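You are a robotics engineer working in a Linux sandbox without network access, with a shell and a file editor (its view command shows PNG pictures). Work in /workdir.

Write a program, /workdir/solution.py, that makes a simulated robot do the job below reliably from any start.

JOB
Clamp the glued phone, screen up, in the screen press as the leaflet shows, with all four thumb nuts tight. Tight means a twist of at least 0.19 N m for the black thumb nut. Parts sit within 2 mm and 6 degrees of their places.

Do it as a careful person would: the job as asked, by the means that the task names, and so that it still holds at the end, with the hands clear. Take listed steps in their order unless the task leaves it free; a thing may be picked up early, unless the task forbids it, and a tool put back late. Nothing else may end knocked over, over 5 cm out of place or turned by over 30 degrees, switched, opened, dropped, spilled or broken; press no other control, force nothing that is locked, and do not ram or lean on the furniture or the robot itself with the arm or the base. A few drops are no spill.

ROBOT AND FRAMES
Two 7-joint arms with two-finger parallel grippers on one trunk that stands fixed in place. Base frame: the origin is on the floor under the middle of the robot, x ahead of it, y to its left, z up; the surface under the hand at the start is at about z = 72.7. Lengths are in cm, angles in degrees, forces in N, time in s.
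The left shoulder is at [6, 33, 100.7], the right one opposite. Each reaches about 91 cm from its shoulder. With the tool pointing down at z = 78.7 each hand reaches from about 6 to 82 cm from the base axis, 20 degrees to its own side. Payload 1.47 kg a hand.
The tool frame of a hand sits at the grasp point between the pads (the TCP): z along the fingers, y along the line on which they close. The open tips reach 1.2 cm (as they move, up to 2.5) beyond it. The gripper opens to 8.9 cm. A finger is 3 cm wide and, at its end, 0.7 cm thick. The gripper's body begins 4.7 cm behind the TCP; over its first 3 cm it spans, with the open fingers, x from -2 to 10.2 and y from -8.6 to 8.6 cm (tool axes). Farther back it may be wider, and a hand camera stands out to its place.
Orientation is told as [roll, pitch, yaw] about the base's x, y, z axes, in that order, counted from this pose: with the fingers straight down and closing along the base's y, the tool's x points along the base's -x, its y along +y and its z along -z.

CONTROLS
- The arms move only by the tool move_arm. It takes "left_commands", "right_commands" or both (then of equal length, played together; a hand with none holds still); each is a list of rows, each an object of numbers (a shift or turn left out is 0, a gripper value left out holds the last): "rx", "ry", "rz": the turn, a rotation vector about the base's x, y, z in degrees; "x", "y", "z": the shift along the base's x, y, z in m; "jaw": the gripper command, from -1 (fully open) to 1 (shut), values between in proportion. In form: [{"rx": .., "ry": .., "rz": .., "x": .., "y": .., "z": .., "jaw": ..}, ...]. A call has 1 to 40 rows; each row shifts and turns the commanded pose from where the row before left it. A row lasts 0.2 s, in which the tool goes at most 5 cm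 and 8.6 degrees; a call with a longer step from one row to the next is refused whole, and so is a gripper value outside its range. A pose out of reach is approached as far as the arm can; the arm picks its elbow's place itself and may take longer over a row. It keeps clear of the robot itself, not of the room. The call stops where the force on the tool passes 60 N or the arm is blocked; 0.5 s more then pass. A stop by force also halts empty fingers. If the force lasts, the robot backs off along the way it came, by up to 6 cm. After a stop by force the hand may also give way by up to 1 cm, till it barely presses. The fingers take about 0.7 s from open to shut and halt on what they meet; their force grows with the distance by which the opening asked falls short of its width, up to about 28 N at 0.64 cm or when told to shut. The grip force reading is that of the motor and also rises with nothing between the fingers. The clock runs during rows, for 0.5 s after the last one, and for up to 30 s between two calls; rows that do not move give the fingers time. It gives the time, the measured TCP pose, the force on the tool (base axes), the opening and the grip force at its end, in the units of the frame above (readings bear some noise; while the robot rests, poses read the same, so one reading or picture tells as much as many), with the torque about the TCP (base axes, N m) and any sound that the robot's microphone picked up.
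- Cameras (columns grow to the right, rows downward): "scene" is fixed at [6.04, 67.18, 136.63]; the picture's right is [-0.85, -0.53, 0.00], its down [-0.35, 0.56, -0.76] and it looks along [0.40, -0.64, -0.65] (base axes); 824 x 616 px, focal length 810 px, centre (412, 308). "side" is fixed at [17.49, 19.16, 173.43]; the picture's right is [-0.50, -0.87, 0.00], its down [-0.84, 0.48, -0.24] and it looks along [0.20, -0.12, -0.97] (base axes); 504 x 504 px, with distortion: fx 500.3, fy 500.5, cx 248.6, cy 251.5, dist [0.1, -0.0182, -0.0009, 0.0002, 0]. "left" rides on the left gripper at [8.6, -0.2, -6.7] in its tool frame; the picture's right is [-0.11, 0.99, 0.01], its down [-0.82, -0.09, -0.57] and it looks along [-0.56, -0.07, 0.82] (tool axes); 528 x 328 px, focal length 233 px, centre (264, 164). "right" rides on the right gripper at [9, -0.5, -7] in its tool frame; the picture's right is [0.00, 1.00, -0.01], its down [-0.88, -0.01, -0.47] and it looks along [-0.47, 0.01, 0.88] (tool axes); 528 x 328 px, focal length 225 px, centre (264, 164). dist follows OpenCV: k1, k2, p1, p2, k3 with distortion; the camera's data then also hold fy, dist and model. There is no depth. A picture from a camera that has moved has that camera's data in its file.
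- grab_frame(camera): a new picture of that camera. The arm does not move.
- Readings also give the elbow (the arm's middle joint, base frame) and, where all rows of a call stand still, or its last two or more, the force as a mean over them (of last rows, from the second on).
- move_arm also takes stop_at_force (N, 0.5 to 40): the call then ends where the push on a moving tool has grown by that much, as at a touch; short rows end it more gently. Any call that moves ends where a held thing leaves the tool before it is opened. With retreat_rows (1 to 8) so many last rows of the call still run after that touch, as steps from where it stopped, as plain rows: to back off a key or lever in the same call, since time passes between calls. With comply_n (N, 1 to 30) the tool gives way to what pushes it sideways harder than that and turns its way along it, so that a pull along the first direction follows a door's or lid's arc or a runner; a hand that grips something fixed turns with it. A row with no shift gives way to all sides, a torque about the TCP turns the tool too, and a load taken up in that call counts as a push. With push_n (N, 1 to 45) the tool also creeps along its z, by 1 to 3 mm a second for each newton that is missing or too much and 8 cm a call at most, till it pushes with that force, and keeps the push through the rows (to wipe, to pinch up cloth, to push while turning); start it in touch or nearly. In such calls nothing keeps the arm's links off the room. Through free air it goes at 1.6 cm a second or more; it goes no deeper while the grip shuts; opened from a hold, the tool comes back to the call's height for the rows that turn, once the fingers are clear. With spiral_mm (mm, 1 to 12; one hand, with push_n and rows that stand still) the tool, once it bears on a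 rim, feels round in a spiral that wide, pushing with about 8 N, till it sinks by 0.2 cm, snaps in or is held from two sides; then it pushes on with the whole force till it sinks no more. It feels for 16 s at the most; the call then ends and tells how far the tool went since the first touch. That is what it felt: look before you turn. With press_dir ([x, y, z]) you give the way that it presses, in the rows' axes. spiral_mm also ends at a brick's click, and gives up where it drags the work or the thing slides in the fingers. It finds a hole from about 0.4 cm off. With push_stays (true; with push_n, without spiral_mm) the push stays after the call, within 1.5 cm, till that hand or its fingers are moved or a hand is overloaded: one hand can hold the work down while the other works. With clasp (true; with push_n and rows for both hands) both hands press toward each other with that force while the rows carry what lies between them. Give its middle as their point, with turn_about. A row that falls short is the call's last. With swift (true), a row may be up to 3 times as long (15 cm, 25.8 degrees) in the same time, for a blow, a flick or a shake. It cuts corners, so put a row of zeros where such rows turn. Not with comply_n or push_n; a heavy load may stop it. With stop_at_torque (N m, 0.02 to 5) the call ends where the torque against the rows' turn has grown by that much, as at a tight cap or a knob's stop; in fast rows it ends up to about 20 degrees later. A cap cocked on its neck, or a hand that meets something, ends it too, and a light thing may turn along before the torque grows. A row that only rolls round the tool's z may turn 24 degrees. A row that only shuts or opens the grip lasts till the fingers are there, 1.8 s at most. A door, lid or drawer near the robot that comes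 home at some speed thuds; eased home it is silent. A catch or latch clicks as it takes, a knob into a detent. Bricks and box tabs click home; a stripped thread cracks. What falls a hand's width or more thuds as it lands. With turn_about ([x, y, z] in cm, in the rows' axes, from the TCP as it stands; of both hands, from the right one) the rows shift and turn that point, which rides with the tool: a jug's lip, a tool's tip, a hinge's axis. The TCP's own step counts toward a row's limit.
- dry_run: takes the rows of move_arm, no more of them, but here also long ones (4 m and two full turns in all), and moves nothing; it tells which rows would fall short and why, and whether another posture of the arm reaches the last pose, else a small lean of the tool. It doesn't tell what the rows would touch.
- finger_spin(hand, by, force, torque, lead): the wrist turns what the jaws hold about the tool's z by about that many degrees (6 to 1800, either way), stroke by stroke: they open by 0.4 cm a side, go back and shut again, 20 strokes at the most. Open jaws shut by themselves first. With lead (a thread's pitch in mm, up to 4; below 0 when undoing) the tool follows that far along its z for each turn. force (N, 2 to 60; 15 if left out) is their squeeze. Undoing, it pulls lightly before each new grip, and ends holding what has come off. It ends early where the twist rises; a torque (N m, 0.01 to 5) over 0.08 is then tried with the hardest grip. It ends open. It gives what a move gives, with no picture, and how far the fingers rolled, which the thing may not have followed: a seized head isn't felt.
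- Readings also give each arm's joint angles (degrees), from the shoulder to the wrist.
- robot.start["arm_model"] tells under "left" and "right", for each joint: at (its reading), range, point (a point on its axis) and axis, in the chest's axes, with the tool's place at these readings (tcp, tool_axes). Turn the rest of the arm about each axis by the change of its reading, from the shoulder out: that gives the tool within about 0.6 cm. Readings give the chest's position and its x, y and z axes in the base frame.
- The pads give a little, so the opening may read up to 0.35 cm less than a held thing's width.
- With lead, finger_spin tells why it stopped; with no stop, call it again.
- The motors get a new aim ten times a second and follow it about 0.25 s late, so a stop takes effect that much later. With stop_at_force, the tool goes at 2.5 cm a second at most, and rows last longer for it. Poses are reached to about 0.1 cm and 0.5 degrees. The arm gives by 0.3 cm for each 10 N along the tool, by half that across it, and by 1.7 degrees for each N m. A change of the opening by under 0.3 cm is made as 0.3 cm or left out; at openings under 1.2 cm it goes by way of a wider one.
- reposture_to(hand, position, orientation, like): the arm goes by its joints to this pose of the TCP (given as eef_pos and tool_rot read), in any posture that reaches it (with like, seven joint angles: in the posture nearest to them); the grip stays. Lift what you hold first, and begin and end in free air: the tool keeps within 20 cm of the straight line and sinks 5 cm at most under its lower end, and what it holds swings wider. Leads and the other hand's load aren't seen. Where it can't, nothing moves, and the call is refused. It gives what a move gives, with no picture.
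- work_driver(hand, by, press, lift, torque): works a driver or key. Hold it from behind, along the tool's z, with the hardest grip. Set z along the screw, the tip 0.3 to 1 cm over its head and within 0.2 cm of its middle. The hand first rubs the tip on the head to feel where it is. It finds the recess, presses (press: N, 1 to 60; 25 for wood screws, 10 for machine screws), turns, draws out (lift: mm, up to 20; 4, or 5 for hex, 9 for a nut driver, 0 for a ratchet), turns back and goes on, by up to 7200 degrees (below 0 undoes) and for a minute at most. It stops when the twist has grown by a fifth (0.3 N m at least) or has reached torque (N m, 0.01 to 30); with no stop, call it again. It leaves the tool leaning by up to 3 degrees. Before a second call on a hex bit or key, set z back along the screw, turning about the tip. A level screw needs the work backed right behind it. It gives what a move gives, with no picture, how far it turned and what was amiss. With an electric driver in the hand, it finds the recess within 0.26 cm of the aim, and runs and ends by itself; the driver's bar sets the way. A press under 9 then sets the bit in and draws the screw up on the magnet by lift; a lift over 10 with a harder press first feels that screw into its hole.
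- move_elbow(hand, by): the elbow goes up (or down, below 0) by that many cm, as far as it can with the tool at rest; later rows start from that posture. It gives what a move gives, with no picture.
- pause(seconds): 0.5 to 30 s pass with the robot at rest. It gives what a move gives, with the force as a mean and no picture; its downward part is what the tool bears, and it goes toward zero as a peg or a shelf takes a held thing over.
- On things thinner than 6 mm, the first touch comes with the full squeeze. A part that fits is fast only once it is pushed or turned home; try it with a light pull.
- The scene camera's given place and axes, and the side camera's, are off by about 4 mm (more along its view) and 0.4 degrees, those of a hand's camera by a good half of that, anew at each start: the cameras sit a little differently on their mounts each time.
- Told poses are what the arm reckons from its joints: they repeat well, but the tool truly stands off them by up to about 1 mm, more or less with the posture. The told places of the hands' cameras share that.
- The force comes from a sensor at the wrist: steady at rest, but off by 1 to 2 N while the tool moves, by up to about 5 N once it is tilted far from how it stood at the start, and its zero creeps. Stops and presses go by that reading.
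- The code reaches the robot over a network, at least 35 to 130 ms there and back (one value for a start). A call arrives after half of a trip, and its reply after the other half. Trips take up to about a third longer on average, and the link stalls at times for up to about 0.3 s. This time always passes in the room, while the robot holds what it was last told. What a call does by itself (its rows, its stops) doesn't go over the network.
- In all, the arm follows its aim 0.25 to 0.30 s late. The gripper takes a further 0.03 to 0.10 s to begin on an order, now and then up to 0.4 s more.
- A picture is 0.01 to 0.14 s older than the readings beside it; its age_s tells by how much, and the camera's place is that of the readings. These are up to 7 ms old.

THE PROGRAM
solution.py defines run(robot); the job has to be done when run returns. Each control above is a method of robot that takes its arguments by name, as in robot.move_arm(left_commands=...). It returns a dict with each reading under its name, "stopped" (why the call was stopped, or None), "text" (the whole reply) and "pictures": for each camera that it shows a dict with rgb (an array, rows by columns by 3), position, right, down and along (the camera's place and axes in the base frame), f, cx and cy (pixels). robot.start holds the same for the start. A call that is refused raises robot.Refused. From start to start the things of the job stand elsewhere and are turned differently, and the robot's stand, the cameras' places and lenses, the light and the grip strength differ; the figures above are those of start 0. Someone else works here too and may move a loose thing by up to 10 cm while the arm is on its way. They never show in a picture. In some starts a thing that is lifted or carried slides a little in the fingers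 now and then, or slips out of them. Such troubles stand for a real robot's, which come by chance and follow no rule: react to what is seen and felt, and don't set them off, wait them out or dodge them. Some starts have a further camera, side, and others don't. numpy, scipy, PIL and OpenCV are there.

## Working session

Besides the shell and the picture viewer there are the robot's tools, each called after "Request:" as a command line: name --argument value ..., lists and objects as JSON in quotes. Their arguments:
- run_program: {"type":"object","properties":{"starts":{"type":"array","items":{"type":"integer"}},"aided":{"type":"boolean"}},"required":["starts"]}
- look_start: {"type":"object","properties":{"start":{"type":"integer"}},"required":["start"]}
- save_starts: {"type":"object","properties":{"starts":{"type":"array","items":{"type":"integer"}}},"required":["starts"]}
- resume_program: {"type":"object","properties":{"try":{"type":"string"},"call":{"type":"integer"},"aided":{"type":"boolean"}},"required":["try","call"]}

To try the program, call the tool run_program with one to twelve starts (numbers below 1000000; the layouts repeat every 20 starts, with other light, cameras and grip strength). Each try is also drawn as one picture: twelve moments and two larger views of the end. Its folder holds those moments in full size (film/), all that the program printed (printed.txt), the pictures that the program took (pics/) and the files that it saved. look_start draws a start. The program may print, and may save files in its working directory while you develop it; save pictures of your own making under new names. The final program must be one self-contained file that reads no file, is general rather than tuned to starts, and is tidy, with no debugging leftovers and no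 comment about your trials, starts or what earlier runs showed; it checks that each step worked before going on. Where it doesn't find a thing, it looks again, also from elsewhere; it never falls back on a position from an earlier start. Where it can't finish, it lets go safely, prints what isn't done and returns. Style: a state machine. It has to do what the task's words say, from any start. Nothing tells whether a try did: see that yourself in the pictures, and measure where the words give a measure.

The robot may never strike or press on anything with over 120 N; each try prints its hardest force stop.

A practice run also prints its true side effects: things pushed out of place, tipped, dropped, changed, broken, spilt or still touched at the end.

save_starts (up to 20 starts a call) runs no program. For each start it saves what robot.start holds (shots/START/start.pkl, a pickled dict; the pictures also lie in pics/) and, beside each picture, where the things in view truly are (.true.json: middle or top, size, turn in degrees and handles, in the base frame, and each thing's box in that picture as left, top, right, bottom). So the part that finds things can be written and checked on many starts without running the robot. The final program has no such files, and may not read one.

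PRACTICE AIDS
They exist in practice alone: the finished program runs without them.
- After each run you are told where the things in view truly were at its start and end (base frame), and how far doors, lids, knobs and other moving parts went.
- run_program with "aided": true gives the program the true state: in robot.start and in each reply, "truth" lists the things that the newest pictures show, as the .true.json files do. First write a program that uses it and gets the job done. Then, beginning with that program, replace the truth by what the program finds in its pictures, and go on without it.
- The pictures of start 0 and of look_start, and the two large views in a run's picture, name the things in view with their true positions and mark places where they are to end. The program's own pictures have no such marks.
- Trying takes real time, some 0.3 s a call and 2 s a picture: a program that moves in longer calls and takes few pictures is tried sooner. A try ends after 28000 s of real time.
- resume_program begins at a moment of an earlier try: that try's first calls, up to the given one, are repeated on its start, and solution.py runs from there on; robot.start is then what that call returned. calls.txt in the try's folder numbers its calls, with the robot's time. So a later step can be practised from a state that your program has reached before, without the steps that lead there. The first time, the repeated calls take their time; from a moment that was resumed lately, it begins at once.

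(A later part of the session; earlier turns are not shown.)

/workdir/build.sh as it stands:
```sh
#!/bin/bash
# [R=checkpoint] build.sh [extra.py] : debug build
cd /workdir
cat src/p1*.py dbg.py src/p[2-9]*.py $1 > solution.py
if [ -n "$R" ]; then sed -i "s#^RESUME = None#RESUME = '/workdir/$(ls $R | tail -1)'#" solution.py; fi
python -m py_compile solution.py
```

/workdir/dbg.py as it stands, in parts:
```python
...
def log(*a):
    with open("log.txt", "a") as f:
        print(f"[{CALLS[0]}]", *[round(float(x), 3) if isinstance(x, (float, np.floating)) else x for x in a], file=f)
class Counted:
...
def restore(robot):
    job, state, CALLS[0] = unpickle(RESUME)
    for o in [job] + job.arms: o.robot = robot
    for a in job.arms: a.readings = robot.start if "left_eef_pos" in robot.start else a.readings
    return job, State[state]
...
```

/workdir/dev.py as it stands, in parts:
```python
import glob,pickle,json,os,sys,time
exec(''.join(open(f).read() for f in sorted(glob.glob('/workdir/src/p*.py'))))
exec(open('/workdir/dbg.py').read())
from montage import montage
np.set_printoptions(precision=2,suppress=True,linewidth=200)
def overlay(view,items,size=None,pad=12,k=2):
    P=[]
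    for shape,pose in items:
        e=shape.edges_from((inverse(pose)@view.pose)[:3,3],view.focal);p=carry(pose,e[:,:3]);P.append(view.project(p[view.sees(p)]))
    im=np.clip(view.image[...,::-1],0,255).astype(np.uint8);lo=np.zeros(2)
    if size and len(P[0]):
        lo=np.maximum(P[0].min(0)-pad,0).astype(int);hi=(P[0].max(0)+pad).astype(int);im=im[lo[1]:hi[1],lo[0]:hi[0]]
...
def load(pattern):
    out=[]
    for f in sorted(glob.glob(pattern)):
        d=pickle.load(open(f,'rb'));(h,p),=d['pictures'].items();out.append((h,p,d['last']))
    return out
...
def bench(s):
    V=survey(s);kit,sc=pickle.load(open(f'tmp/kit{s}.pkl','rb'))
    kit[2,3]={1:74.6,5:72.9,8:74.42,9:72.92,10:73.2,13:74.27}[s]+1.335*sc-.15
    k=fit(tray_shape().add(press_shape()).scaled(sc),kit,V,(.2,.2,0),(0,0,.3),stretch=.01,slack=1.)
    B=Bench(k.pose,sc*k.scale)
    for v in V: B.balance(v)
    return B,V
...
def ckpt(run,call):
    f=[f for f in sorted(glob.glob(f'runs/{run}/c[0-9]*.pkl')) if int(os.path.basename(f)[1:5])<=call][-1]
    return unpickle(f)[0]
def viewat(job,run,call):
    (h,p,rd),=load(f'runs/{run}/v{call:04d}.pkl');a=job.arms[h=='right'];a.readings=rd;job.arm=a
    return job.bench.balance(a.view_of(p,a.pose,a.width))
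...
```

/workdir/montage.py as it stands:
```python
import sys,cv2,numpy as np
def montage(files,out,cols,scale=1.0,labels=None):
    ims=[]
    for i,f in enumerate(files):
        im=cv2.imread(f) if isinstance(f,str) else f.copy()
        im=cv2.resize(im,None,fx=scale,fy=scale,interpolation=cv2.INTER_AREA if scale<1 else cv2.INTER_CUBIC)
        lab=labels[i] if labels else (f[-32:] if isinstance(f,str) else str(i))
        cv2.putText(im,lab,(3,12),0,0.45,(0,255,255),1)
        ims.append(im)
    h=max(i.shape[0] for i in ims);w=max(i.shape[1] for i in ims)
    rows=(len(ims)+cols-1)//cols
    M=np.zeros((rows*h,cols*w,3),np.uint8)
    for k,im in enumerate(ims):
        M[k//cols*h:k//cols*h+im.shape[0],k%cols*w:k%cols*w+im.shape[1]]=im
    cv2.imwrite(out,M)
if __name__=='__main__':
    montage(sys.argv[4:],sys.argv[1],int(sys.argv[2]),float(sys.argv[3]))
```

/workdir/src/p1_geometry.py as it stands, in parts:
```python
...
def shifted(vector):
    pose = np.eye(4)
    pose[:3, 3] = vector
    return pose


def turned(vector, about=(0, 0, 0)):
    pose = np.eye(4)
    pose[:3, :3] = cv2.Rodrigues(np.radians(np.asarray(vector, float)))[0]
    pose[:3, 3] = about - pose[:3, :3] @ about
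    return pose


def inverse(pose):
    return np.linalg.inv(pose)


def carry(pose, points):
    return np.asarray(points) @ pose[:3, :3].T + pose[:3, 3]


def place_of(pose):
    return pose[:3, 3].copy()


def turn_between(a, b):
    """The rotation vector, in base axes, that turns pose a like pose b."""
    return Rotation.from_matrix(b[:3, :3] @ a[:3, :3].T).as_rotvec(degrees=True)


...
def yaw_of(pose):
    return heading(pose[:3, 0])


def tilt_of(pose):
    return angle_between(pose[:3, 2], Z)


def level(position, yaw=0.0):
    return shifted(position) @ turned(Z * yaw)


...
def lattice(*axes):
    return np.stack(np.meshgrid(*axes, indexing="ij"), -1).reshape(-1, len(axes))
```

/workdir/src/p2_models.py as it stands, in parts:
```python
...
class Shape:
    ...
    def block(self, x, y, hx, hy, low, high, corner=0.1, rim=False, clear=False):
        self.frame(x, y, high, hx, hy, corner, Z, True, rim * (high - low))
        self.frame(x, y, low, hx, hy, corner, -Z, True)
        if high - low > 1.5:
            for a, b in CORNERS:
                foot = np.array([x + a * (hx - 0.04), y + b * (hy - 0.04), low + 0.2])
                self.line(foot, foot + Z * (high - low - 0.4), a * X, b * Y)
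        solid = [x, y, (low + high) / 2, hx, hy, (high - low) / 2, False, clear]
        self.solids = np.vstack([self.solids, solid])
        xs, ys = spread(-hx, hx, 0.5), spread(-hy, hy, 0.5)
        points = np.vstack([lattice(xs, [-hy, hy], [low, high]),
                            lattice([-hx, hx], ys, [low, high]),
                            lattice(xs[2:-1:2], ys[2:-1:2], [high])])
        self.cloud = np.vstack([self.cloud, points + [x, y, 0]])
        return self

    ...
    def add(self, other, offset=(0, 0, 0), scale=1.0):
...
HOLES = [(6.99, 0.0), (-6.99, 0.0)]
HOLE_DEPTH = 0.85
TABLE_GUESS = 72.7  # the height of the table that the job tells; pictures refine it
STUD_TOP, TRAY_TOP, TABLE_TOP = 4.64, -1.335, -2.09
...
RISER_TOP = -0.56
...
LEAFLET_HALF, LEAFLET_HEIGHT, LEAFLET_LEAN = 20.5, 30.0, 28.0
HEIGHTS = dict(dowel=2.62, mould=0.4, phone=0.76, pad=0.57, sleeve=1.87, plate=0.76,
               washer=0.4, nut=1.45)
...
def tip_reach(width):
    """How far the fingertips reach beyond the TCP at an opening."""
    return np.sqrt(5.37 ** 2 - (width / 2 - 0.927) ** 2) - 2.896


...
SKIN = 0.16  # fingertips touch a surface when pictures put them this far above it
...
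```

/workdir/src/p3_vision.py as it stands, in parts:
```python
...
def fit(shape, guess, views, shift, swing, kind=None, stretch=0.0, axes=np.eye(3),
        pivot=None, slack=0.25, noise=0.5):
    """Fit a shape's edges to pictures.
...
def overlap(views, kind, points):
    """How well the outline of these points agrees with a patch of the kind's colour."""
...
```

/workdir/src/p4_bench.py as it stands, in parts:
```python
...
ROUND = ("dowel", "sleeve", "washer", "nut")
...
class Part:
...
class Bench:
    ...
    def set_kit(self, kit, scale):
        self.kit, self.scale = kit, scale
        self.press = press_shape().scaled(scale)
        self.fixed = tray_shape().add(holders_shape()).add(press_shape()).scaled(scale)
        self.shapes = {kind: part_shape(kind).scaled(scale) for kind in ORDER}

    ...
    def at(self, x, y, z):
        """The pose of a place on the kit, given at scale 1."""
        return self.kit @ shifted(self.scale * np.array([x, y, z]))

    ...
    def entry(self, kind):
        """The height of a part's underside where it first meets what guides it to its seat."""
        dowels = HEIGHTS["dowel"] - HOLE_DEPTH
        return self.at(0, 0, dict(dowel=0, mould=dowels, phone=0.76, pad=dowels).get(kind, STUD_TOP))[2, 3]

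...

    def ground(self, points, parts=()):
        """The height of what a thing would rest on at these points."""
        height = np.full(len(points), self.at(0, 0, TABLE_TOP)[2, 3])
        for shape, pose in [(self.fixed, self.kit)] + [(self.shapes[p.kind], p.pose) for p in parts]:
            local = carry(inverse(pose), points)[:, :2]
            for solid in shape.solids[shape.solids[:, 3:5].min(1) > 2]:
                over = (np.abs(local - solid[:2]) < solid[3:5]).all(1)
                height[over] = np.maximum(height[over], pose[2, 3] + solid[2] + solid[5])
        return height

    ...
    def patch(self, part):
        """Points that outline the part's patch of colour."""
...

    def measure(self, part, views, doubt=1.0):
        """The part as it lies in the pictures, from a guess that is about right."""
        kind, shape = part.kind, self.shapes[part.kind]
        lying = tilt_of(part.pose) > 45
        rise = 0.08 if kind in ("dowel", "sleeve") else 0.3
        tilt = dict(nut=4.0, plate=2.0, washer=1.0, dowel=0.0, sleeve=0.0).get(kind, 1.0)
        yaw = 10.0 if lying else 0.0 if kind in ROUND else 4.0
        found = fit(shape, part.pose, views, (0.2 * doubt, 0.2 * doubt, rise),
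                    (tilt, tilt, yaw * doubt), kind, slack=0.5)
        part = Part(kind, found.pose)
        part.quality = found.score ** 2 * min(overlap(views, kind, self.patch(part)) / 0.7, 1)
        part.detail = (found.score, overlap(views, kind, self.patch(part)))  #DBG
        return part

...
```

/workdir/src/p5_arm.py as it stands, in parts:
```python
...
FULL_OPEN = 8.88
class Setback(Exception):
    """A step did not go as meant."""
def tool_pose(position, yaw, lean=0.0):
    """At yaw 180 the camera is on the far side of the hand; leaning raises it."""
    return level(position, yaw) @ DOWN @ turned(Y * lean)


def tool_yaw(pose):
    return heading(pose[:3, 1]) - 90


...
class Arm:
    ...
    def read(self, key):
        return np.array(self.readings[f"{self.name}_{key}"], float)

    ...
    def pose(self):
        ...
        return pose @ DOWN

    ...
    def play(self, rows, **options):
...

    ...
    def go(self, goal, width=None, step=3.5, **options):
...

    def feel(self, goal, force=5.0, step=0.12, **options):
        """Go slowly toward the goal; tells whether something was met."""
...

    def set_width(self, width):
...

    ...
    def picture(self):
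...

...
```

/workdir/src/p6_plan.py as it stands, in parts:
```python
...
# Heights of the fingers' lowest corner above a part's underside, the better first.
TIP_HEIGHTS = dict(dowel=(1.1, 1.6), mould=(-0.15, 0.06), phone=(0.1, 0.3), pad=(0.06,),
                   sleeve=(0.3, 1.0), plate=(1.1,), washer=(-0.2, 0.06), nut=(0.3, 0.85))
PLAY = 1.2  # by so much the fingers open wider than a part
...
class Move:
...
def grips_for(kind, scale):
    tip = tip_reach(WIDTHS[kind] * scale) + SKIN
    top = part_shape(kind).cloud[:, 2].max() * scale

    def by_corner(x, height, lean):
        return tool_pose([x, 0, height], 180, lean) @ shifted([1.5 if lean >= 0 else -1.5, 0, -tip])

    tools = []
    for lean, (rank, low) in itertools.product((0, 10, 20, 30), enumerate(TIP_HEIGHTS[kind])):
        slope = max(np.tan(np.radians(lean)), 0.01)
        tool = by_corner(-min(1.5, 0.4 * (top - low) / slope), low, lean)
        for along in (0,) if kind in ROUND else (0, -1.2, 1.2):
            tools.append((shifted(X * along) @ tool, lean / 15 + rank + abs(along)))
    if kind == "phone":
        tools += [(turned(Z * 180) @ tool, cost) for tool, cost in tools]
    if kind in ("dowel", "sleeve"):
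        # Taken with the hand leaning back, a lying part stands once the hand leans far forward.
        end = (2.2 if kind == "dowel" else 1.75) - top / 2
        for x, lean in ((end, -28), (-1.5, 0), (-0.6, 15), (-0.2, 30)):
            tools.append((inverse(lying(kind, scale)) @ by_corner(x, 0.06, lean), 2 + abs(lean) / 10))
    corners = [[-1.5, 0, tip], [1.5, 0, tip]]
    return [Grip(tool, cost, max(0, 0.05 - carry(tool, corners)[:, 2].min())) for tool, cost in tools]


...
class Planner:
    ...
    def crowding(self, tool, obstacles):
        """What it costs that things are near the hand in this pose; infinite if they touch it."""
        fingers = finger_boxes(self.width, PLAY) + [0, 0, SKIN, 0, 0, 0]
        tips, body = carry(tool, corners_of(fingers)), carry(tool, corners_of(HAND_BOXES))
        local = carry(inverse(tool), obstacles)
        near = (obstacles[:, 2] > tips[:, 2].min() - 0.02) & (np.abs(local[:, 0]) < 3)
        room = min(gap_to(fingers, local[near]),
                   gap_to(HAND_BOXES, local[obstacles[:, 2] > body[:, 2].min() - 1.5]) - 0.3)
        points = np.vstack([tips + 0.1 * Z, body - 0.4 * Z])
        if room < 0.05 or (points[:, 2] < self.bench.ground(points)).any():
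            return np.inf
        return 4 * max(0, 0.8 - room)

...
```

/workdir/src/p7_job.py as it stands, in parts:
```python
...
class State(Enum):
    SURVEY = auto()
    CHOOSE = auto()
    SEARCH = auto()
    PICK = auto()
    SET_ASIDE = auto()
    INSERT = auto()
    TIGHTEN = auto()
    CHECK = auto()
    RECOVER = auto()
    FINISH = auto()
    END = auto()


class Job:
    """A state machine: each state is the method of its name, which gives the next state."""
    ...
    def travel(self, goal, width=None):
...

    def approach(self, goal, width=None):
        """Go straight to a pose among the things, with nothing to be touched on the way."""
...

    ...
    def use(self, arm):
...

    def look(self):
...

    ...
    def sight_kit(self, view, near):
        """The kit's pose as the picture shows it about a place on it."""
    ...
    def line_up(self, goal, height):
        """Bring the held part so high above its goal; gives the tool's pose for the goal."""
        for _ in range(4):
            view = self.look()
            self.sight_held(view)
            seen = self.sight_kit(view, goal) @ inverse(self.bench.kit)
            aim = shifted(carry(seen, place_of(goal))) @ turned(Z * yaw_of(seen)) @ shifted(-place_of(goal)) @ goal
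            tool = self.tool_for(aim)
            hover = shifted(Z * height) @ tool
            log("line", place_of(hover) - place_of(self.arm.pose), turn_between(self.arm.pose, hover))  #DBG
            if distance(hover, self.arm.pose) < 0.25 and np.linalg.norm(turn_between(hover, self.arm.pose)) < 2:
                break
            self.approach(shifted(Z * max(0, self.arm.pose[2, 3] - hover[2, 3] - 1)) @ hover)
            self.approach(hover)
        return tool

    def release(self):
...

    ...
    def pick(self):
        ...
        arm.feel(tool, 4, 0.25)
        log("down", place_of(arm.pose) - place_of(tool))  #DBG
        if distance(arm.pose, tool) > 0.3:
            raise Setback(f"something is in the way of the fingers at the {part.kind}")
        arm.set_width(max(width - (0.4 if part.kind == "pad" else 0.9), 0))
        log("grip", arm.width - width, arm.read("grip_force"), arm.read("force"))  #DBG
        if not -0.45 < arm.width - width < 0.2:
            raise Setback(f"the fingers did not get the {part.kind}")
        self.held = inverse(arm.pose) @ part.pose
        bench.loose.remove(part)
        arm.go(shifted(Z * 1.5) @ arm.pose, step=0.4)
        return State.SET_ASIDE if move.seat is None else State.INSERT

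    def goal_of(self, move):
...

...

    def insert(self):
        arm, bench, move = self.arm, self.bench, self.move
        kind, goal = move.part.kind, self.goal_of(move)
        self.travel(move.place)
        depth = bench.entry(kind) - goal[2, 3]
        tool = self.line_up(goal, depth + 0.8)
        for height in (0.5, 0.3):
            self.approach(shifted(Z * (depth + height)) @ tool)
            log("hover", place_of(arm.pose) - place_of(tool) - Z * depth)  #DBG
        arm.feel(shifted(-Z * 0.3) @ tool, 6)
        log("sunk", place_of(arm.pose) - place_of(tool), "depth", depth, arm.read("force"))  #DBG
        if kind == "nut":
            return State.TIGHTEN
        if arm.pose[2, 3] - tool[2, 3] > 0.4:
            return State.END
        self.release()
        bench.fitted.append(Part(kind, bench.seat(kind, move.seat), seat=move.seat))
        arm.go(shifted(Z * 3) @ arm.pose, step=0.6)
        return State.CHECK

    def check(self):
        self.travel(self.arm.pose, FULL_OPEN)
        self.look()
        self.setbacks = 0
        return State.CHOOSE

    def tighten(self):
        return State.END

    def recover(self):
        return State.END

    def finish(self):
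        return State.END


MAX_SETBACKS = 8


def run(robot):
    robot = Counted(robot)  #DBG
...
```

```bash
cd /workdir && d=$(ls runs | tail -1); grep -v stop: runs/$d/log.txt | cut -c1-160
```

```text
[32] A [ 0.04 -0.05 -0.01] [ 0.2 -0.  -0.1] [-13.3  13.   40.3] 0.0 66.2
[33]  up [-0.    0.12  1.09] [0.2 0.  0.3] [0.2 0.1 0.2] 0.0 68.4
[34]  pause [-0.    0.12  1.08] [0.2 0.1 0.2] [-0.1 -0.1  0.1] 0.0 71.0
[35]  again [-0.06 -0.06  2.99] [-0.2 -0.1 -0.2] [-0.3  0.1  0.1] 0.0 72.3
[39] B [-0.04 -0.09 -0.02] [-0.2 -0.   0.1] [ 0.4  0.  39.7] 0.0 83.7
[40]  up [-0.91  0.83  0.35] [0.9  1.9  0.19] [0.  0.1 0.3] 0.0 85.9
[41]  pause [-0.92  0.83  0.35] [0.9  1.9  0.19] [0.  0.2 0. ] 0.0 88.5
[42]  again [-0.03  0.    2.97] [0.3 0.2 0.2] [0.1 0.  0.1] 0.0 89.8
[44] C0 [ 0.03 -0.01 -0.01] [ 0.1 -0.  -0.4] [-14.1  13.6  39.6] 0.0 95.9
[45] C [ 0.04 -0.02 -0.01] [ 0.1 -0.  -0.4] [-14.8  14.3  40.5] 0.0 97.5
[46]  up [-0.09  0.    1.08] [0.  0.  0.2] [-0.1  0.1  0.1] 0.0 99.8
[47]  pause [-0.08  0.    1.08] [0.  0.  0.2] [-0.2  0.   0.1] 0.0 102.4
[48]  again [0.02 0.01 3.  ] [0.  0.  0.2] [-0.2  0.1  0. ] 0.0 103.6
[51] D [-0.01 -0.01 -0.01] [0.2 0.  0.1] [-14.9  13.7  39.7] 0.0 110.8
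[52]  up [0.01 0.   1.07] [-0.2 -0.2  0.1] [-0.2  0.2 -0.2] 0.0 113.1
[53]  pause [0.01 0.01 1.07] [-0.2 -0.2  0.1] [0.  0.2 0. ] 0.0 115.7
[54]  again [-0.04  0.01  3.06] [-0.2  0.  -0.4] [-0.2  0.1  0. ] 0.0 117.0
[56] E [ 0.01 -0.01  0.01] [ 0.1  0.1 -0. ] [-0.9  0.8  2. ] 0.0 125.1
[57]  up [-0.03  0.01  2.99] [0.1 0.  0.1] [ 0.   0.1 -0.2] 0.0 127.1
[58]  pause [-0.04  0.01  2.97] [0.1 0.  0.1] [-0.1  0.1  0. ] 0.0 129.7
[59]  again [ 0.01 -0.07  2.98] [0.1 0.  0.1] [0.1 0.  0. ] 0.0 131.0
```

```bash
cd /workdir && cat > x6.py <<'EOF'
def run(robot):
    robot=Counted(robot);job,_=restore(robot);arm=job.arm;bench=job.bench;move=job.move
    hole=place_of(bench.at(*HOLES[1],0))+[-.04,-.04,0]
    tool=tool_pose(hole,tool_yaw(arm.pose))@shifted(-Z*(tip_reach(0)+SKIN))
    def st(n): log(n, place_of(arm.pose) - place_of(tool), turn_between(tool,arm.pose), arm.read("force"), arm.width, arm.readings['t'])
    arm.go(shifted(Z*4)@tool);arm.go(shifted(Z*3.5)@tool,0);arm.set_width(0);st('up')
    arm.feel(tool,4);st('touch');arm.picture()
    for f in (15,25,40,40,40):
        arm.feel(shifted(-Z*4)@arm.pose,f,.2,comply_n=2);st(f'push{f}')
    arm.go(shifted(Z*3)@tool);st('up');arm.feel(tool,4);st('touch')
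    arm.go(shifted(Z * 4) @ tool, 4);arm.picture()
EOF
R='runs/009_start0/c0055*' ./build.sh x6.py
```

```text
(no output)
```

Request:
resume_program --try "012_start0" --call 77

```text
start 0: the program ran to its end; ended at 187 s after 14 calls; force stops 0; side effects: none; picture: runs/015_start0/film.png
truly, at the start (base frame, cm): brass dowel middle [40.8, 18.8, 74.8], turned 30.0 degrees; brass dowel middle [33.8, -16.8, 74.8], turned -158.0 degrees; blue mould middle [52.1, 14.2, 74.7], turned -86.0 degrees; glued phone middle [51.9, 22.0, 74.7], turned 90.0 degrees; foam pad middle [51.0, 30.6, 74.6], turned -90.0 degrees; clear pressure plate middle [54.8, -14.7, 75.7], turned 90.0 degrees; red stop sleeve middle [31.2, 4.5, 73.7], turned 5.0 degrees; white washer middle [42.0, -9.9, 74.5], turned 89.0 degrees; red stop sleeve middle [35.5, 20.7, 74.4], turned -158.0 degrees; white washer middle [41.9, -15.8, 74.5], turned 88.0 degrees; red stop sleeve middle [34.5, 37.0, 73.7], turned -9.0 degrees; white washer middle [41.8, -21.8, 74.5], turned -89.0 degrees; red stop sleeve middle [33.8, 28.3, 74.4], turned -11.0 degrees; white washer middle [41.8, -27.9, 74.5], turned -99.0 degrees; black thumb nut middle [33.8, -11.4, 74.2], turned -125.0 degrees; black thumb nut middle [46.8, -27.5, 74.2], turned 166.0 degrees
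truly, at the end (base frame, cm): brass dowel middle [42.8, 0.6, 75.3], turned -16.0 degrees; brass dowel middle [33.8, -16.8, 74.8], turned -158.0 degrees; blue mould middle [52.1, 14.2, 74.7], turned -86.0 degrees; glued phone middle [51.9, 22.0, 74.7], turned 90.0 degrees; foam pad middle [51.0, 30.6, 74.6], turned -90.0 degrees; clear pressure plate middle [54.9, -14.7, 75.7], turned 90.0 degrees; red stop sleeve middle [31.2, 4.5, 73.7], turned 5.0 degrees; white washer middle [42.0, -9.9, 74.5], turned 89.0 degrees; red stop sleeve middle [35.5, 20.7, 74.4], turned -158.0 degrees; white washer middle [41.9, -15.8, 74.5], turned 88.0 degrees; red stop sleeve middle [34.5, 37.0, 73.7], turned -9.0 degrees; white washer middle [41.8, -21.8, 74.5], turned -89.0 degrees; red stop sleeve middle [33.8, 28.3, 74.4], turned -11.0 degrees; white washer middle [41.8, -27.9, 74.5], turned -99.0 degrees; black thumb nut middle [33.8, -11.4, 74.2], turned -125.0 degrees; black thumb nut middle [46.8, -27.5, 74.2], turned 166.0 degrees
```

```bash
cd /workdir && d=$(ls runs | tail -1); cut -c1-200 runs/$d/log.txt
```

```text
[58] up [-0.05 -0.05  3.56] [-0.07 -0.27 -0.28] [-0.2  0.1  0.4] 0.0 160.2
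[59]   stop: stopped in row 16 (left hand): the force on the tool changed by as much as was asked; the commanded pose now lies on the row's line, as far along as the tool got
[59] touch [-0.03 -0.03  2.09] [-0.21 -0.24 -0.08] [-0.1 -0.4  0.9] 0.0 164.0
[61]   stop: stopped in row 7 (left hand): the force on the tool changed by as much as was asked; the commanded pose now lies on the row's line, as far along as the tool got
[61] push15 [ 0.21 -0.1   2.07] [-0.19  0.12 -0.08] [-0.5  0.2  0.7] 0.0 166.0
[62]   stop: stopped in row 11 (left hand): the force on the tool changed by as much as was asked; the commanded pose now lies on the row's line, as far along as the tool got
[62] push25 [ 0.4  -0.14  2.03] [-0.57 -0.21 -0.38] [-1.9  1.2  3.6] 0.0 168.6
[63]   stop: stopped in row 19 (left hand): the force on the tool changed by as much as was asked; the commanded pose now lies on the row's line, as far along as the tool got
[63] push40 [0.08 0.24 1.73] [-1.81 -1.27 -0.58] [-3.1  3.2  7.1] 0.0 173.0
[64]   stop: stopped in row 18 (left hand): the force on the tool changed by as much as was asked; the commanded pose now lies on the row's line, as far along as the tool got
[64] push40 [-0.    0.35  1.75] [-2.88 -2.22 -0.66] [-0.2  0.   0.7] 0.0 177.0
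[65]   stop: stopped in row 18 (left hand): the force on the tool changed by as much as was asked; the commanded pose now lies on the row's line, as far along as the tool got
[65] push40 [-0.05  0.43  1.75] [-4.38 -3.42 -0.74] [-2.4  2.   5.1] 0.0 181.1
[66] up [ 0.13 -0.1   2.95] [-0.04 -0.14 -0.08] [-0.3 -0.2  0. ] 0.0 182.3
[67]   stop: stopped in row 13 (left hand): the force on the tool changed by as much as was asked; the commanded pose now lies on the row's line, as far along as the tool got
[67] touch [ 0.02 -0.06  1.71] [-0.04 -0.14 -0.08] [-0.4  0.   0.4] 0.0 185.6
```

```bash
cd /workdir && python - <<'EOF'
p='src/p2_models.py';s=open(p).read()
s=s.replace("HOLE_DEPTH = 0.85","HOLE_DEPTH = 0.89")
open(p,'w').write(s)
p='src/p7_job.py';s=open(p).read()
s=s.replace("    TIGHTEN = auto()\n","    PRESS_HOME = auto()\n    TIGHTEN = auto()\n")
s=s.replace("""        self.held = inverse(arm.pose) @ part.pose
""","""        miss = inverse(arm.pose) @ tool  # across the pads, the grip has made up for it
        self.held = (shifted(place_of(miss) * [1, 0, 1]) @ turned(Y * turn_between(np.eye(4), miss))
                     @ inverse(grasp))
""")
a=s.index("    def insert(self):");b=s.index("    def tighten(self):")
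s=s[:a]+'''    def insert(self):
        """Lower the part onto its seat; where it meets a rim, feel round for the way in."""
        arm, bench, move = self.arm, self.bench, self.move
        kind, goal = move.part.kind, self.goal_of(move)
        self.travel(move.place)
        depth = bench.entry(kind) - goal[2, 3]
        tool = self.line_up(goal, depth + 0.8)
        for height in (0.5, 0.3):
            self.approach(shifted(Z * (depth + height)) @ tool)
        def note(n): log(n, place_of(arm.pose @ self.held) - place_of(tool @ self.held), turn_between(tool, arm.pose), "depth", depth, arm.read("force"), arm.readings["t"])  #DBG
        arm.feel(shifted(Z * (depth - 0.7)) @ tool, 4)
        note("entry")  #DBG
        if kind == "nut":
            return State.TIGHTEN
        if arm.pose[2, 3] - tool[2, 3] > depth - 0.2:
            arm.picture()  #DBG
            arm.play([{}] * 3, push_n=10, spiral_mm=3, press_dir=[0, 0, -1])
            note("spiral")  #DBG
        if kind != "dowel":
            arm.feel(shifted(Z * (tool[2, 3] - 0.3 - arm.pose[2, 3])) @ arm.pose, 6, 0.25)
            note("sunk")  #DBG
        if arm.pose[2, 3] - tool[2, 3] > (depth - 0.17 if kind == "dowel" else 0.25):
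            arm.picture()  #DBG
            raise Setback(f"the {kind} did not go down")
        self.release()
        arm.go(shifted(Z * 4) @ arm.pose, step=0.6)
        return State.PRESS_HOME if kind == "dowel" else State.CHECK

    def press_home(self):
        """A dowel sits tighter than the fingers hold it: press on its top with their tips."""
        arm, bench, move = self.arm, self.bench, self.move
        top = carry(bench.seat("dowel", move.seat), Z * HEIGHTS["dowel"] * bench.scale)
        lean = np.degrees(np.arcsin(move.place[2, 0]))
        tool = (tool_pose(top, tool_yaw(move.place), lean)
                @ shifted([min(lean / 14, 1.4), 0, -tip_reach(0) - SKIN]))
        arm.set_width(0)
        for _ in range(5):
            self.approach(shifted(Z * 1.1) @ tool)
            arm.feel(shifted(-Z * 4) @ tool, 40, 0.3, comply_n=2)
            log("pressed", place_of(arm.pose) - place_of(tool), turn_between(tool, arm.pose), arm.read("force"))  #DBG
            arm.go(shifted(Z * 1.1) @ arm.pose)
            self.approach(shifted(Z * 1.1) @ tool)
            arm.feel(shifted(-Z * 0.5) @ tool, 4)
            log("top", place_of(arm.pose) - place_of(tool))  #DBG
            if arm.pose[2, 3] - tool[2, 3] < 0.12:
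                break
        if abs(arm.pose[2, 3] - tool[2, 3]) > 0.2:
            raise Setback("the dowel is not home")
        return State.CHECK

    def check(self):
        bench, move = self.bench, self.move
        kind = move.part.kind
        self.travel(self.arm.pose)
        self.arm.set_width(FULL_OPEN)
        view = self.look()
        seat = bench.seat(kind, move.seat)
        bench.fitted.append(Part(kind, seat, seat=move.seat))
        seat = self.sight_kit(view, seat) @ inverse(bench.kit) @ seat
        found = fit(bench.shapes[kind], seat, [view], (0.2, 0.2, 0), (1, 1, 1), kind)
        log("check", kind, place_of(found.pose) - place_of(seat), turn_between(seat, found.pose), found.score, overlap([view], kind, bench.patch(Part(kind, found.pose))))  #DBG
        self.setbacks = 0
        return State.CHOOSE

'''+s[b:]
open(p,'w').write(s)
EOF
cat > lg.sh <<'EOF'
#!/bin/bash
d=${1:-$(ls /workdir/runs | tail -1)}
grep -v "STATE\|the force on the tool changed" /workdir/runs/$d/log.txt | sed 's/; the commanded pose.*//; s/  */ /g; s/\[ /[/g; s/ \]/]/g' | cut -c1-190
EOF
chmod +x lg.sh; R='runs/009_start0/c0045*' ./build.sh
```

```text
(no output)
```

Request:
resume_program --try "009_start0" --call 45

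```text
start 0: the program ran to its end; ended at 263 s after 92 calls; force stops 0; side effects: sp mould is still touched; picture: runs/016_start0/film.png
truly, at the start (base frame, cm): brass dowel middle [40.8, 18.8, 74.8], turned 30.0 degrees; brass dowel middle [33.8, -16.8, 74.8], turned -158.0 degrees; blue mould middle [52.1, 14.2, 74.7], turned -86.0 degrees; glued phone middle [51.9, 22.0, 74.7], turned 90.0 degrees; foam pad middle [51.0, 30.6, 74.6], turned -90.0 degrees; clear pressure plate middle [54.8, -14.7, 75.7], turned 90.0 degrees; red stop sleeve middle [31.2, 4.5, 73.7], turned 5.0 degrees; white washer middle [42.0, -9.9, 74.5], turned 89.0 degrees; red stop sleeve middle [35.5, 20.7, 74.4], turned -158.0 degrees; white washer middle [41.9, -15.8, 74.5], turned 88.0 degrees; red stop sleeve middle [34.5, 37.0, 73.7], turned -9.0 degrees; white washer middle [41.8, -21.8, 74.5], turned -89.0 degrees; red stop sleeve middle [33.8, 28.3, 74.4], turned -11.0 degrees; white washer middle [41.8, -27.9, 74.5], turned -99.0 degrees; black thumb nut middle [33.8, -11.4, 74.2], turned -125.0 degrees; black thumb nut middle [46.8, -27.5, 74.2], turned 166.0 degrees
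truly, at the end (base frame, cm): brass dowel middle [43.0, 0.4, 75.4], turned -15.0 degrees; brass dowel middle [56.8, 0.4, 75.3], turned -135.0 degrees; blue mould middle [52.2, 14.9, 74.7], turned -83.0 degrees; glued phone middle [51.9, 22.0, 74.7], turned 90.0 degrees; foam pad middle [51.0, 30.5, 74.6], turned -90.0 degrees; clear pressure plate middle [54.9, -14.7, 75.7], turned 90.0 degrees; red stop sleeve middle [31.2, 4.5, 73.7], turned 5.0 degrees; white washer middle [42.0, -9.9, 74.5], turned 89.0 degrees; red stop sleeve middle [35.5, 20.7, 74.4], turned -158.0 degrees; white washer middle [41.9, -15.8, 74.5], turned 88.0 degrees; red stop sleeve middle [34.5, 37.0, 73.7], turned -9.0 degrees; white washer middle [41.8, -21.8, 74.5], turned -89.0 degrees; red stop sleeve middle [33.8, 28.3, 74.4], turned -11.0 degrees; white washer middle [41.8, -27.9, 74.5], turned -99.0 degrees; black thumb nut middle [33.8, -11.4, 74.2], turned -125.0 degrees; black thumb nut middle [46.8, -27.5, 74.2], turned 166.0 degrees
pick: the fingers did not get the mould
```

```bash
cd /workdir && ./lg.sh | grep -v "held\|down\|grip"
```

```text
[47] MOVE dowel left 0.024 relays 0 [40.83 18.8 74.66] yaw/lean [164.7 0. 119.7 0.] seat 1 [42.94 0.54 77.5]
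[49] seen [0.02 0.02 -0.02] 0.0 [1. 0.73] [-0. 0. -0.01] 1.0
[51] seen [-0.02 -0.01 -0.03] 0.0 [1. 0.76] [-0.01 -0.01 -0.] 1.0
[57] kit [-0.05 -0.06 0.] [0.07 0.13 -0.01] 0.902 910
[57] line [0.1 -0.09 -5.9] [-0.06 -0.31 0.]
[60] kit [-0.07 -0.05 0.] [0.08 0.12 -0.] 0.948 780
[60] line [-0.03 -0.02 0.01] [0.21 0.5 0.]
[63] entry [-0.03 0.04 0.74] [-0.07 0.04 0.2] depth 0.886 [0. -0.1 0.5] 116.3
[65] spiral [-0.14 0.19 0.42] [-1.43 -1.4 -1.29] depth 0.886 [-0.1 0. 0.4] 127.0
[70] pressed [0.48 -0.52 0.25] [0.04 0.14 0.1] [-1.4 1.3 2.6]
[73] top [0.03 -0.05 0.26]
[75] pressed [0.17 -0.12 0.25] [3.87 3.91 -0.33] [0.1 -0.3 1.3]
[78] top [0.01 -0.03 0.26]
[80] pressed [0.22 -0.23 0.22] [4.17 3.99 -0.03] [-1. 0.4 2.9]
[83] top [0.03 -0. 0.22]
[85] pressed [0.21 -0.17 0.2] [3.94 4.2 -0.02] [-0.7 -0.1 1.3]
[88] top [0.01 -0.04 0.21]
[90] pressed [0.38 -0.1 0.18] [3.85 4.74 0.31] [0.2 -0.3 0.6]
[93] top [0.01 0.02 0.17]
[96] kit [-0.03 -0.04 0.] [0.1 0.17 -0.03] 0.903 910
[96] check dowel [0.15 -0.23 0.] [-0.47 0.43 0.] 0.684 0.566
[98] MOVE dowel right 0.241 relays 0 [33.84 -16.92 74.67] yaw/lean [209.7 0. 239.7 0.] seat 0 [56.86 0.47 77.5]
[100] seen [-0.06 0.04 -0.01] 0.0 [0.82 0.81] [-0. -0. -0.01] 0.661
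[102] seen [-0.01 0.03 -0.04] 0.0 [0.88 0.88] [-0. 0.01 -0.02] 0.815
[108] kit [-0.16 -0.21 0.] [-0.16 -0.52 0.28] 0.809 874
[108] line [-0.05 -0.19 -5.98] [0.05 0.13 -0.]
[111] kit [-0.04 -0.07 0.] [-0.33 -0.03 0.27] 0.93 1095
[111] line [0.14 0.19 -0.11] [0.11 -0.28 -0.]
[114] kit [-0.05 -0.07 0.] [-0.34 -0.04 0.27] 0.908 1110
[114] line [-0. -0.05 -0.] [-0.1 -0.18 0.]
[117] entry [-0.06 -0.04 0.18] [0.1 0.18 0.1] depth 0.886 [-0.2 0. 0.] 224.4
[122] pressed [0.37 0.39 -0.] [-2.96 2.87 0.47] [-0.3 -0.5 1.5]
[125] top [0.04 0.01 -0.]
[128] kit [-0.16 -0.22 0.] [-0.3 -0.49 0.08] 0.81 869
[128] check dowel [0.19 0.01 0.] [-0.43 -0.48 -0.] 0.79 0.65
[130] MOVE mould left 1.361 relays 0 [52.21 14.27 74.48] yaw/lean [184.32 -0.01 179.7 0.] seat 0 [49.9 0.51 77.04]
[132] seen [0.01 -0.06 -0.1] 1.132 [0.96 0.88] [0. -0. 0.] 0.916
[134] seen [0.02 0.01 0.02] 0.293 [0.9 0.88] [-0. 0. 0.01] 0.763
[137] SETBACK the fingers did not get the mould
```

```bash
cd /workdir && ./lg.sh | grep "down\|grip"; ls runs/016_start0/c*; ls runs/016_start0/film | tail -3; cat > t15.py <<'EOF'
from dev import *
run='016_start0';ims=[]
job=ckpt(run,137);B=job.bench
for c in (132,134):
    v=viewat(job,run,c)
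    ims.append(overlay(v,[(B.shapes['mould'],job.move.part.pose)],size=700))
montage(ims,'tmp/m.png',2,1.0)
EOF
python t15.py
```

```text
[53] down [0.02 0.03 0.05]
[54] grip 0.003 27.4 [-0.1 0. 0.4]
[104] down [-0.06 0.03 -0.05]
[105] grip 0.003 27.8 [-0.2 -0.2 0.1]
[136] down [-0. -0.05 0.04]
[137] grip -0.906 0.4 [-0.3 0.5 0.8]
runs/016_start0/c0045_CHOOSE.pkl
runs/016_start0/c0047_PICK.pkl
runs/016_start0/c0055_INSERT.pkl
runs/016_start0/c0067_PRESS_HOME.pkl
runs/016_start0/c0093_CHECK.pkl
runs/016_start0/c0096_CHOOSE.pkl
runs/016_start0/c0098_PICK.pkl
runs/016_start0/c0106_INSERT.pkl
runs/016_start0/c0119_PRESS_HOME.pkl
runs/016_start0/c0125_CHECK.pkl
runs/016_start0/c0128_CHOOSE.pkl
runs/016_start0/c0130_PICK.pkl
runs/016_start0/c0137_RECOVER.pkl
runs/016_start0/calls.txt
09_219s.png
10_244s.png
11_263s.png
```

View /workdir/tmp/m.png

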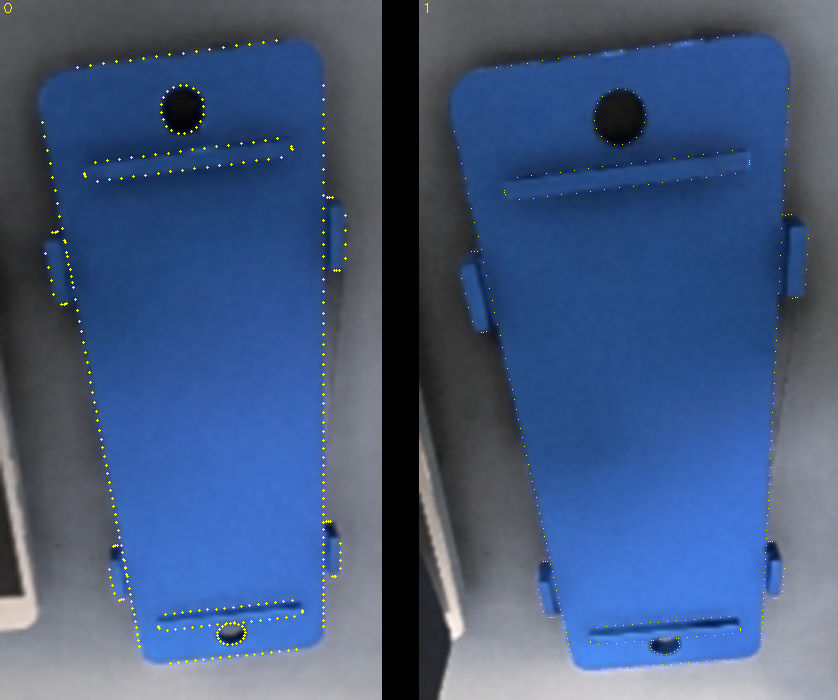

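```bash
cd /workdir && python - <<'EOF'
import cv2
im=cv2.imread('runs/016_start0/film/11_263s.png');print(im.shape)
h,w=im.shape[:2]
cv2.imwrite('tmp/m.png',cv2.resize(im[int(h*.35):int(h*.7),int(w*.22):int(w*.55)],None,fx=3,fy=3,interpolation=cv2.INTER_CUBIC))
EOF
cat > t15.py <<'EOF'
from dev import *
job=ckpt('016_start0',137);print(place_of(job.move.part.pose),place_of(job.arm.pose),job.arm.width,tip_reach(5.58),tip_reach(4.68),tip_reach(6.8),job.bench.at(0,0,RISER_TOP)[2,3],place_of(job.move.grip.tool))
EOF
python t15.py
```

```text
(400, 640, 3)
[52.24 14.22 74.2 ] [52.25 14.19 76.64] 4.67 2.140480020808184 2.2847654839801423 1.8706729487138096 74.12052664274236 [ 0.   -0.    2.36]
```

View /workdir/tmp/m.png

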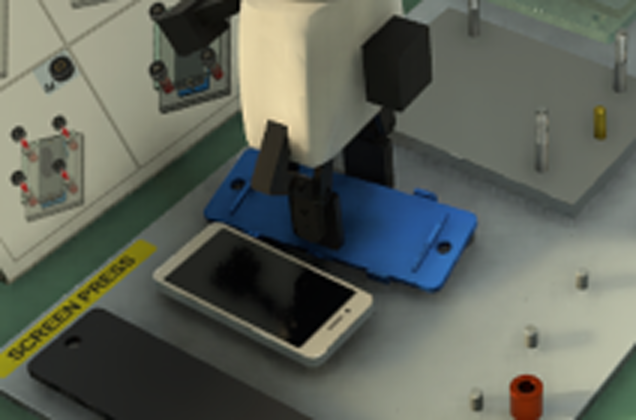

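```bash
cd /workdir && cat > x6.py <<'EOF'
def run(robot):
    robot=Counted(robot);job,_=restore(robot);bench=job.bench
    P={p.kind:p for p in bench.loose[::-1]}
    def touch(n,pose,yaw=180):
        arm=job.arm
        tool=tool_pose(place_of(pose),yaw)@shifted(-Z*(tip_reach(0)+SKIN))
        job.travel(tool,0);arm.go(shifted(Z*.7)@tool);arm.feel(shifted(-Z*.7)@tool,3,.06)
        log(n,(arm.pose[2,3]-tip_reach(0)-SKIN-bench.kit[2,3])/bench.scale,'model',(pose[2,3]-bench.kit[2,3])/bench.scale,arm.read('force'))
    top=lambda k,x=0,y=0:P[k].pose@shifted([x,y,HEIGHTS[k]*bench.scale])
    job.use(job.arms[1])
    touch('press',bench.at(-2,0,0));touch('tray',bench.at(-4,-26,TRAY_TOP));touch('plate',top('plate',0,3));touch('washer',top('washer'));touch('nut',top('nut'));touch('table',bench.at(-20,-24,TABLE_TOP))
    job.use(job.arms[0])
    touch('press',bench.at(-2,0,0));touch('press',bench.at(3,0,0));touch('tray',bench.at(-8,25,TRAY_TOP))
    for k in ('mould','phone','pad','sleeve','dowel'): touch(k,top(k))
EOF
R='runs/009_start0/c0045*' ./build.sh x6.py
```

```text
(no output)
```

Request:
resume_program --try "009_start0" --call 45

```text
start 0: the program ran to its end; ended at 199 s after 43 calls; force stops 0; side effects: sp dowel0 is still touched; picture: runs/017_start0/film.png
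truly, at the start (base frame, cm): brass dowel middle [40.8, 18.8, 74.8], turned 30.0 degrees; brass dowel middle [33.8, -16.8, 74.8], turned -158.0 degrees; blue mould middle [52.1, 14.2, 74.7], turned -86.0 degrees; glued phone middle [51.9, 22.0, 74.7], turned 90.0 degrees; foam pad middle [51.0, 30.6, 74.6], turned -90.0 degrees; clear pressure plate middle [54.8, -14.7, 75.7], turned 90.0 degrees; red stop sleeve middle [31.2, 4.5, 73.7], turned 5.0 degrees; white washer middle [42.0, -9.9, 74.5], turned 89.0 degrees; red stop sleeve middle [35.5, 20.7, 74.4], turned -158.0 degrees; white washer middle [41.9, -15.8, 74.5], turned 88.0 degrees; red stop sleeve middle [34.5, 37.0, 73.7], turned -9.0 degrees; white washer middle [41.8, -21.8, 74.5], turned -89.0 degrees; red stop sleeve middle [33.8, 28.3, 74.4], turned -11.0 degrees; white washer middle [41.8, -27.9, 74.5], turned -99.0 degrees; black thumb nut middle [33.8, -11.4, 74.2], turned -125.0 degrees; black thumb nut middle [46.8, -27.5, 74.2], turned 166.0 degrees
truly, at the end (base frame, cm): brass dowel middle [40.8, 18.8, 74.8], turned 30.0 degrees; brass dowel middle [33.8, -16.8, 74.8], turned -158.0 degrees; blue mould middle [52.1, 14.2, 74.7], turned -86.0 degrees; glued phone middle [52.0, 22.1, 74.7], turned 90.0 degrees; foam pad middle [51.0, 30.6, 74.5], turned -90.0 degrees; clear pressure plate middle [54.8, -14.7, 75.7], turned 90.0 degrees; red stop sleeve middle [31.2, 4.5, 73.7], turned 5.0 degrees; white washer middle [42.0, -9.9, 74.5], turned 89.0 degrees; red stop sleeve middle [35.5, 20.7, 74.4], turned -158.0 degrees; white washer middle [41.9, -15.8, 74.5], turned 88.0 degrees; red stop sleeve middle [34.5, 37.0, 73.7], turned -9.0 degrees; white washer middle [41.8, -21.8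, 74.5], turned -89.0 degrees; red stop sleeve middle [33.8, 28.3, 74.4], turned -11.0 degrees; white washer middle [41.8, -27.9, 74.5], turned -99.0 degrees; black thumb nut middle [33.8, -11.4, 74.2], turned -125.0 degrees; black thumb nut middle [46.8, -27.5, 74.2], turned 165.0 degrees
```

```bash
cd /workdir && ./lg.sh; python - <<'EOF'
import json,glob
for f in glob.glob('shots/0/pics/*scene.true.json'):
    seen=set()
    for t in json.load(open(f))['things']:
        if t['name'] not in seen: seen.add(t['name']);print({k:v for k,v in t.items() if k!='box'})
EOF
```

```text
[48] press 0.099 model 0.0 [-0.1 0.3 0.5]
[51] tray -0.624 model -1.335 [-0.3 0.1 0.1]
[54] plate 0.3 model 0.319 [-0.1 0.1 0.]
[57] washer -0.072 model 0.05 [0.1 0. 0.3]
[60] nut 0.099 model 0.38 [0. 0.2 -0.1]
[63] table -2.11 model -2.09 [0. 0. 0.2]
[67] press -0.032 model 0.0 [-0.1 -0.1 0.8]
[70] press -0.022 model 0.0 [-0.1 0. 0.7]
[73] tray -1.347 model -1.335 [-0.1 0.2 0.3]
[76] mould -0.122 model -0.001 [-0.2 0. 0.7]
[79] phone 0.159 model 0.33 [-0.2 -0.2 0.5]
[82] pad -0.012 model 0.115 [0. -0.1 0.4]
[85] sleeve 0.521 model 0.49 [-0.1 -0.1 0.4]
[88] dowel 1.254 model 1.291 [-0.1 0.1 0.6]
{'name': 'brass dowel', 'centre': [40.8, 18.8, 74.8], 'size': [0.8, 0.8, 2.6], 'yaw': 30.0, 'tilt': 0, 'foot_top_z': [73.5, 76.1]}
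{'name': 'blue mould', 'centre': [52.1, 14.2, 74.7], 'size': [6.4, 15.9, 0.8], 'yaw': -86.0, 'tilt': 0, 'foot_top_z': [74.3, 75.0]}
{'name': 'glued phone', 'centre': [51.9, 22.0, 74.7], 'size': [5.6, 11.8, 0.8], 'yaw': 90.0, 'tilt': 0, 'foot_top_z': [74.3, 75.0]}
{'name': 'foam pad', 'centre': [51.0, 30.6, 74.6], 'size': [5.4, 15.9, 0.6], 'yaw': -90.0, 'tilt': 0, 'foot_top_z': [74.3, 74.9]}
{'name': 'clear pressure plate', 'centre': [54.8, -14.7, 75.7], 'size': [12.2, 14.7, 2.9], 'yaw': 90.0, 'tilt': 0, 'foot_top_z': [74.3, 77.2]}
{'name': 'red stop sleeve', 'centre': [31.2, 4.5, 73.7], 'size': [1.7, 1.7, 1.9], 'yaw': 5.0, 'tilt': 0, 'foot_top_z': [72.7, 74.6]}
{'name': 'white washer', 'centre': [42.0, -9.9, 74.5], 'size': [2.1, 2.1, 0.4], 'yaw': 89.0, 'tilt': 0, 'foot_top_z': [74.3, 74.7]}
{'name': 'black thumb nut', 'centre': [33.8, -11.4, 74.2], 'size': [2.9, 2.9, 1.5], 'yaw': -125.0, 'tilt': 0, 'foot_top_z': [73.5, 74.9]}
```

```bash
cd /workdir && python - <<'EOF'
def sub(p,*pairs):
    s=open(p).read()
    for a,b in zip(pairs[::2],pairs[1::2]):
        assert s.count(a)==1,(s.count(a),a);s=s.replace(a,b)
    open(p,'w').write(s)
open('ed.py','w').write('''import glob
def path(n): return glob.glob(f'/workdir/src/p{n}*.py')[0]
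def sub(n,*pairs):
    p=path(n);s=open(p).read()
    for a,b in zip(pairs[::2],pairs[1::2]):
        assert s.count(a)==1,(s.count(a),a);s=s.replace(a,b)
    open(p,'w').write(s)
def span(n,a,b,new):
    p=path(n);s=open(p).read();assert s.count(a)==1,(s.count(a),a);i=s.index(a);j=s.index(b,i+1) if b else len(s)
    open(p,'w').write(s[:i]+new+s[j:])
''')
EOF
python - <<'EOF'
from ed import *
sub(2,"dowel=2.62, mould=0.4,","dowel=2.62, mould=0.47,","lattice(xs[2:-1:2], ys[2:-1:2], [high])","lattice(xs[2:-1:2], ys[2:-1:2], [low, high])")
sub(4,'''    def ground(self, points, parts=()):
        """The height of what a thing would rest on at these points."""''','''    def ground(self, points, parts=(), least=2.0):
        """The height at these points of the faces that are at least twice so wide."""''',"min(1) > 2]:","min(1) > least]:",
'''        part = Part(kind, found.pose)
''','''        rest = self.settled(kind, found.pose)
        if rest is not None:
            found = fit(shape, rest, views, (0.12, 0.12, 0), (0, 0, yaw / 8), kind, stretch=0.01, slack=0.5)
        part = Part(kind, found.pose)
''','''    def measure(self,''','''    def settled(self, kind, pose):
        """The pose put exactly on what is under it; None where it rests on something unknown."""
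        cloud = self.shapes[kind].cloud
        if tilt_of(pose) < (4.0 if kind in ROUND else 1.5):
            pose = level(place_of(pose), yaw_of(pose))
        points = carry(pose, np.vstack([cloud, [0, 0, 0]]))
        gap = (points[:, 2] - self.ground(points, self.fitted, 0.6 if kind == "washer" else 2)).min()
        return shifted(-Z * gap) @ pose if abs(gap) < 0.35 else None

    def measure(self,''')
sub(6,'''mould=(-0.15, 0.06), phone=(0.1, 0.3), pad=(0.06,),''','''mould=(-0.04,), phone=(0.05, 0.3), pad=(-0.02,),''',"washer=(-0.2, 0.06)","washer=(-0.15, -0.04)","tips[:, 2].min() - 0.02)","tips[:, 2].min() + 0.08)","by_corner(x, 0.06, lean)","by_corner(x, 0, lean)","max(0, 0.05 - carry","max(0, -carry")
span(7,"        for _ in range(5):\n            self.approach(shifted(Z * 1.1)","        if abs(arm.pose",'''        for _ in range(4):
            self.approach(shifted(Z * 1.1) @ tool)
            arm.feel(shifted(-Z * 0.5) @ tool, 8)
            log("top", place_of(arm.pose) - place_of(tool))  #DBG
            if arm.pose[2, 3] - tool[2, 3] < 0.08:
                break
            for force in (45, 45, 1):
                arm.play([{}] * 12, push_n=force, comply_n=1, press_dir=[0, 0, -1])
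                log("pressed", force, place_of(arm.pose) - place_of(tool), turn_between(tool, arm.pose), arm.read("force"), arm.read("mean force"))  #DBG
            arm.go(shifted(Z * 1.1) @ arm.pose)
            log("up", place_of(arm.pose) - place_of(tool))  #DBG
''')
EOF
cat >> dbg.py <<'EOF'
def resume(robot):
    job, state = restore(robot)
    job.bench.set_kit(job.bench.kit, job.bench.scale)
    for k, v in vars(Job(robot)).items(): vars(job).setdefault(k, v)
    job.run(state)
EOF
R='runs/016_start0/c0067*' ./build.sh
```

```text
(no output)
```

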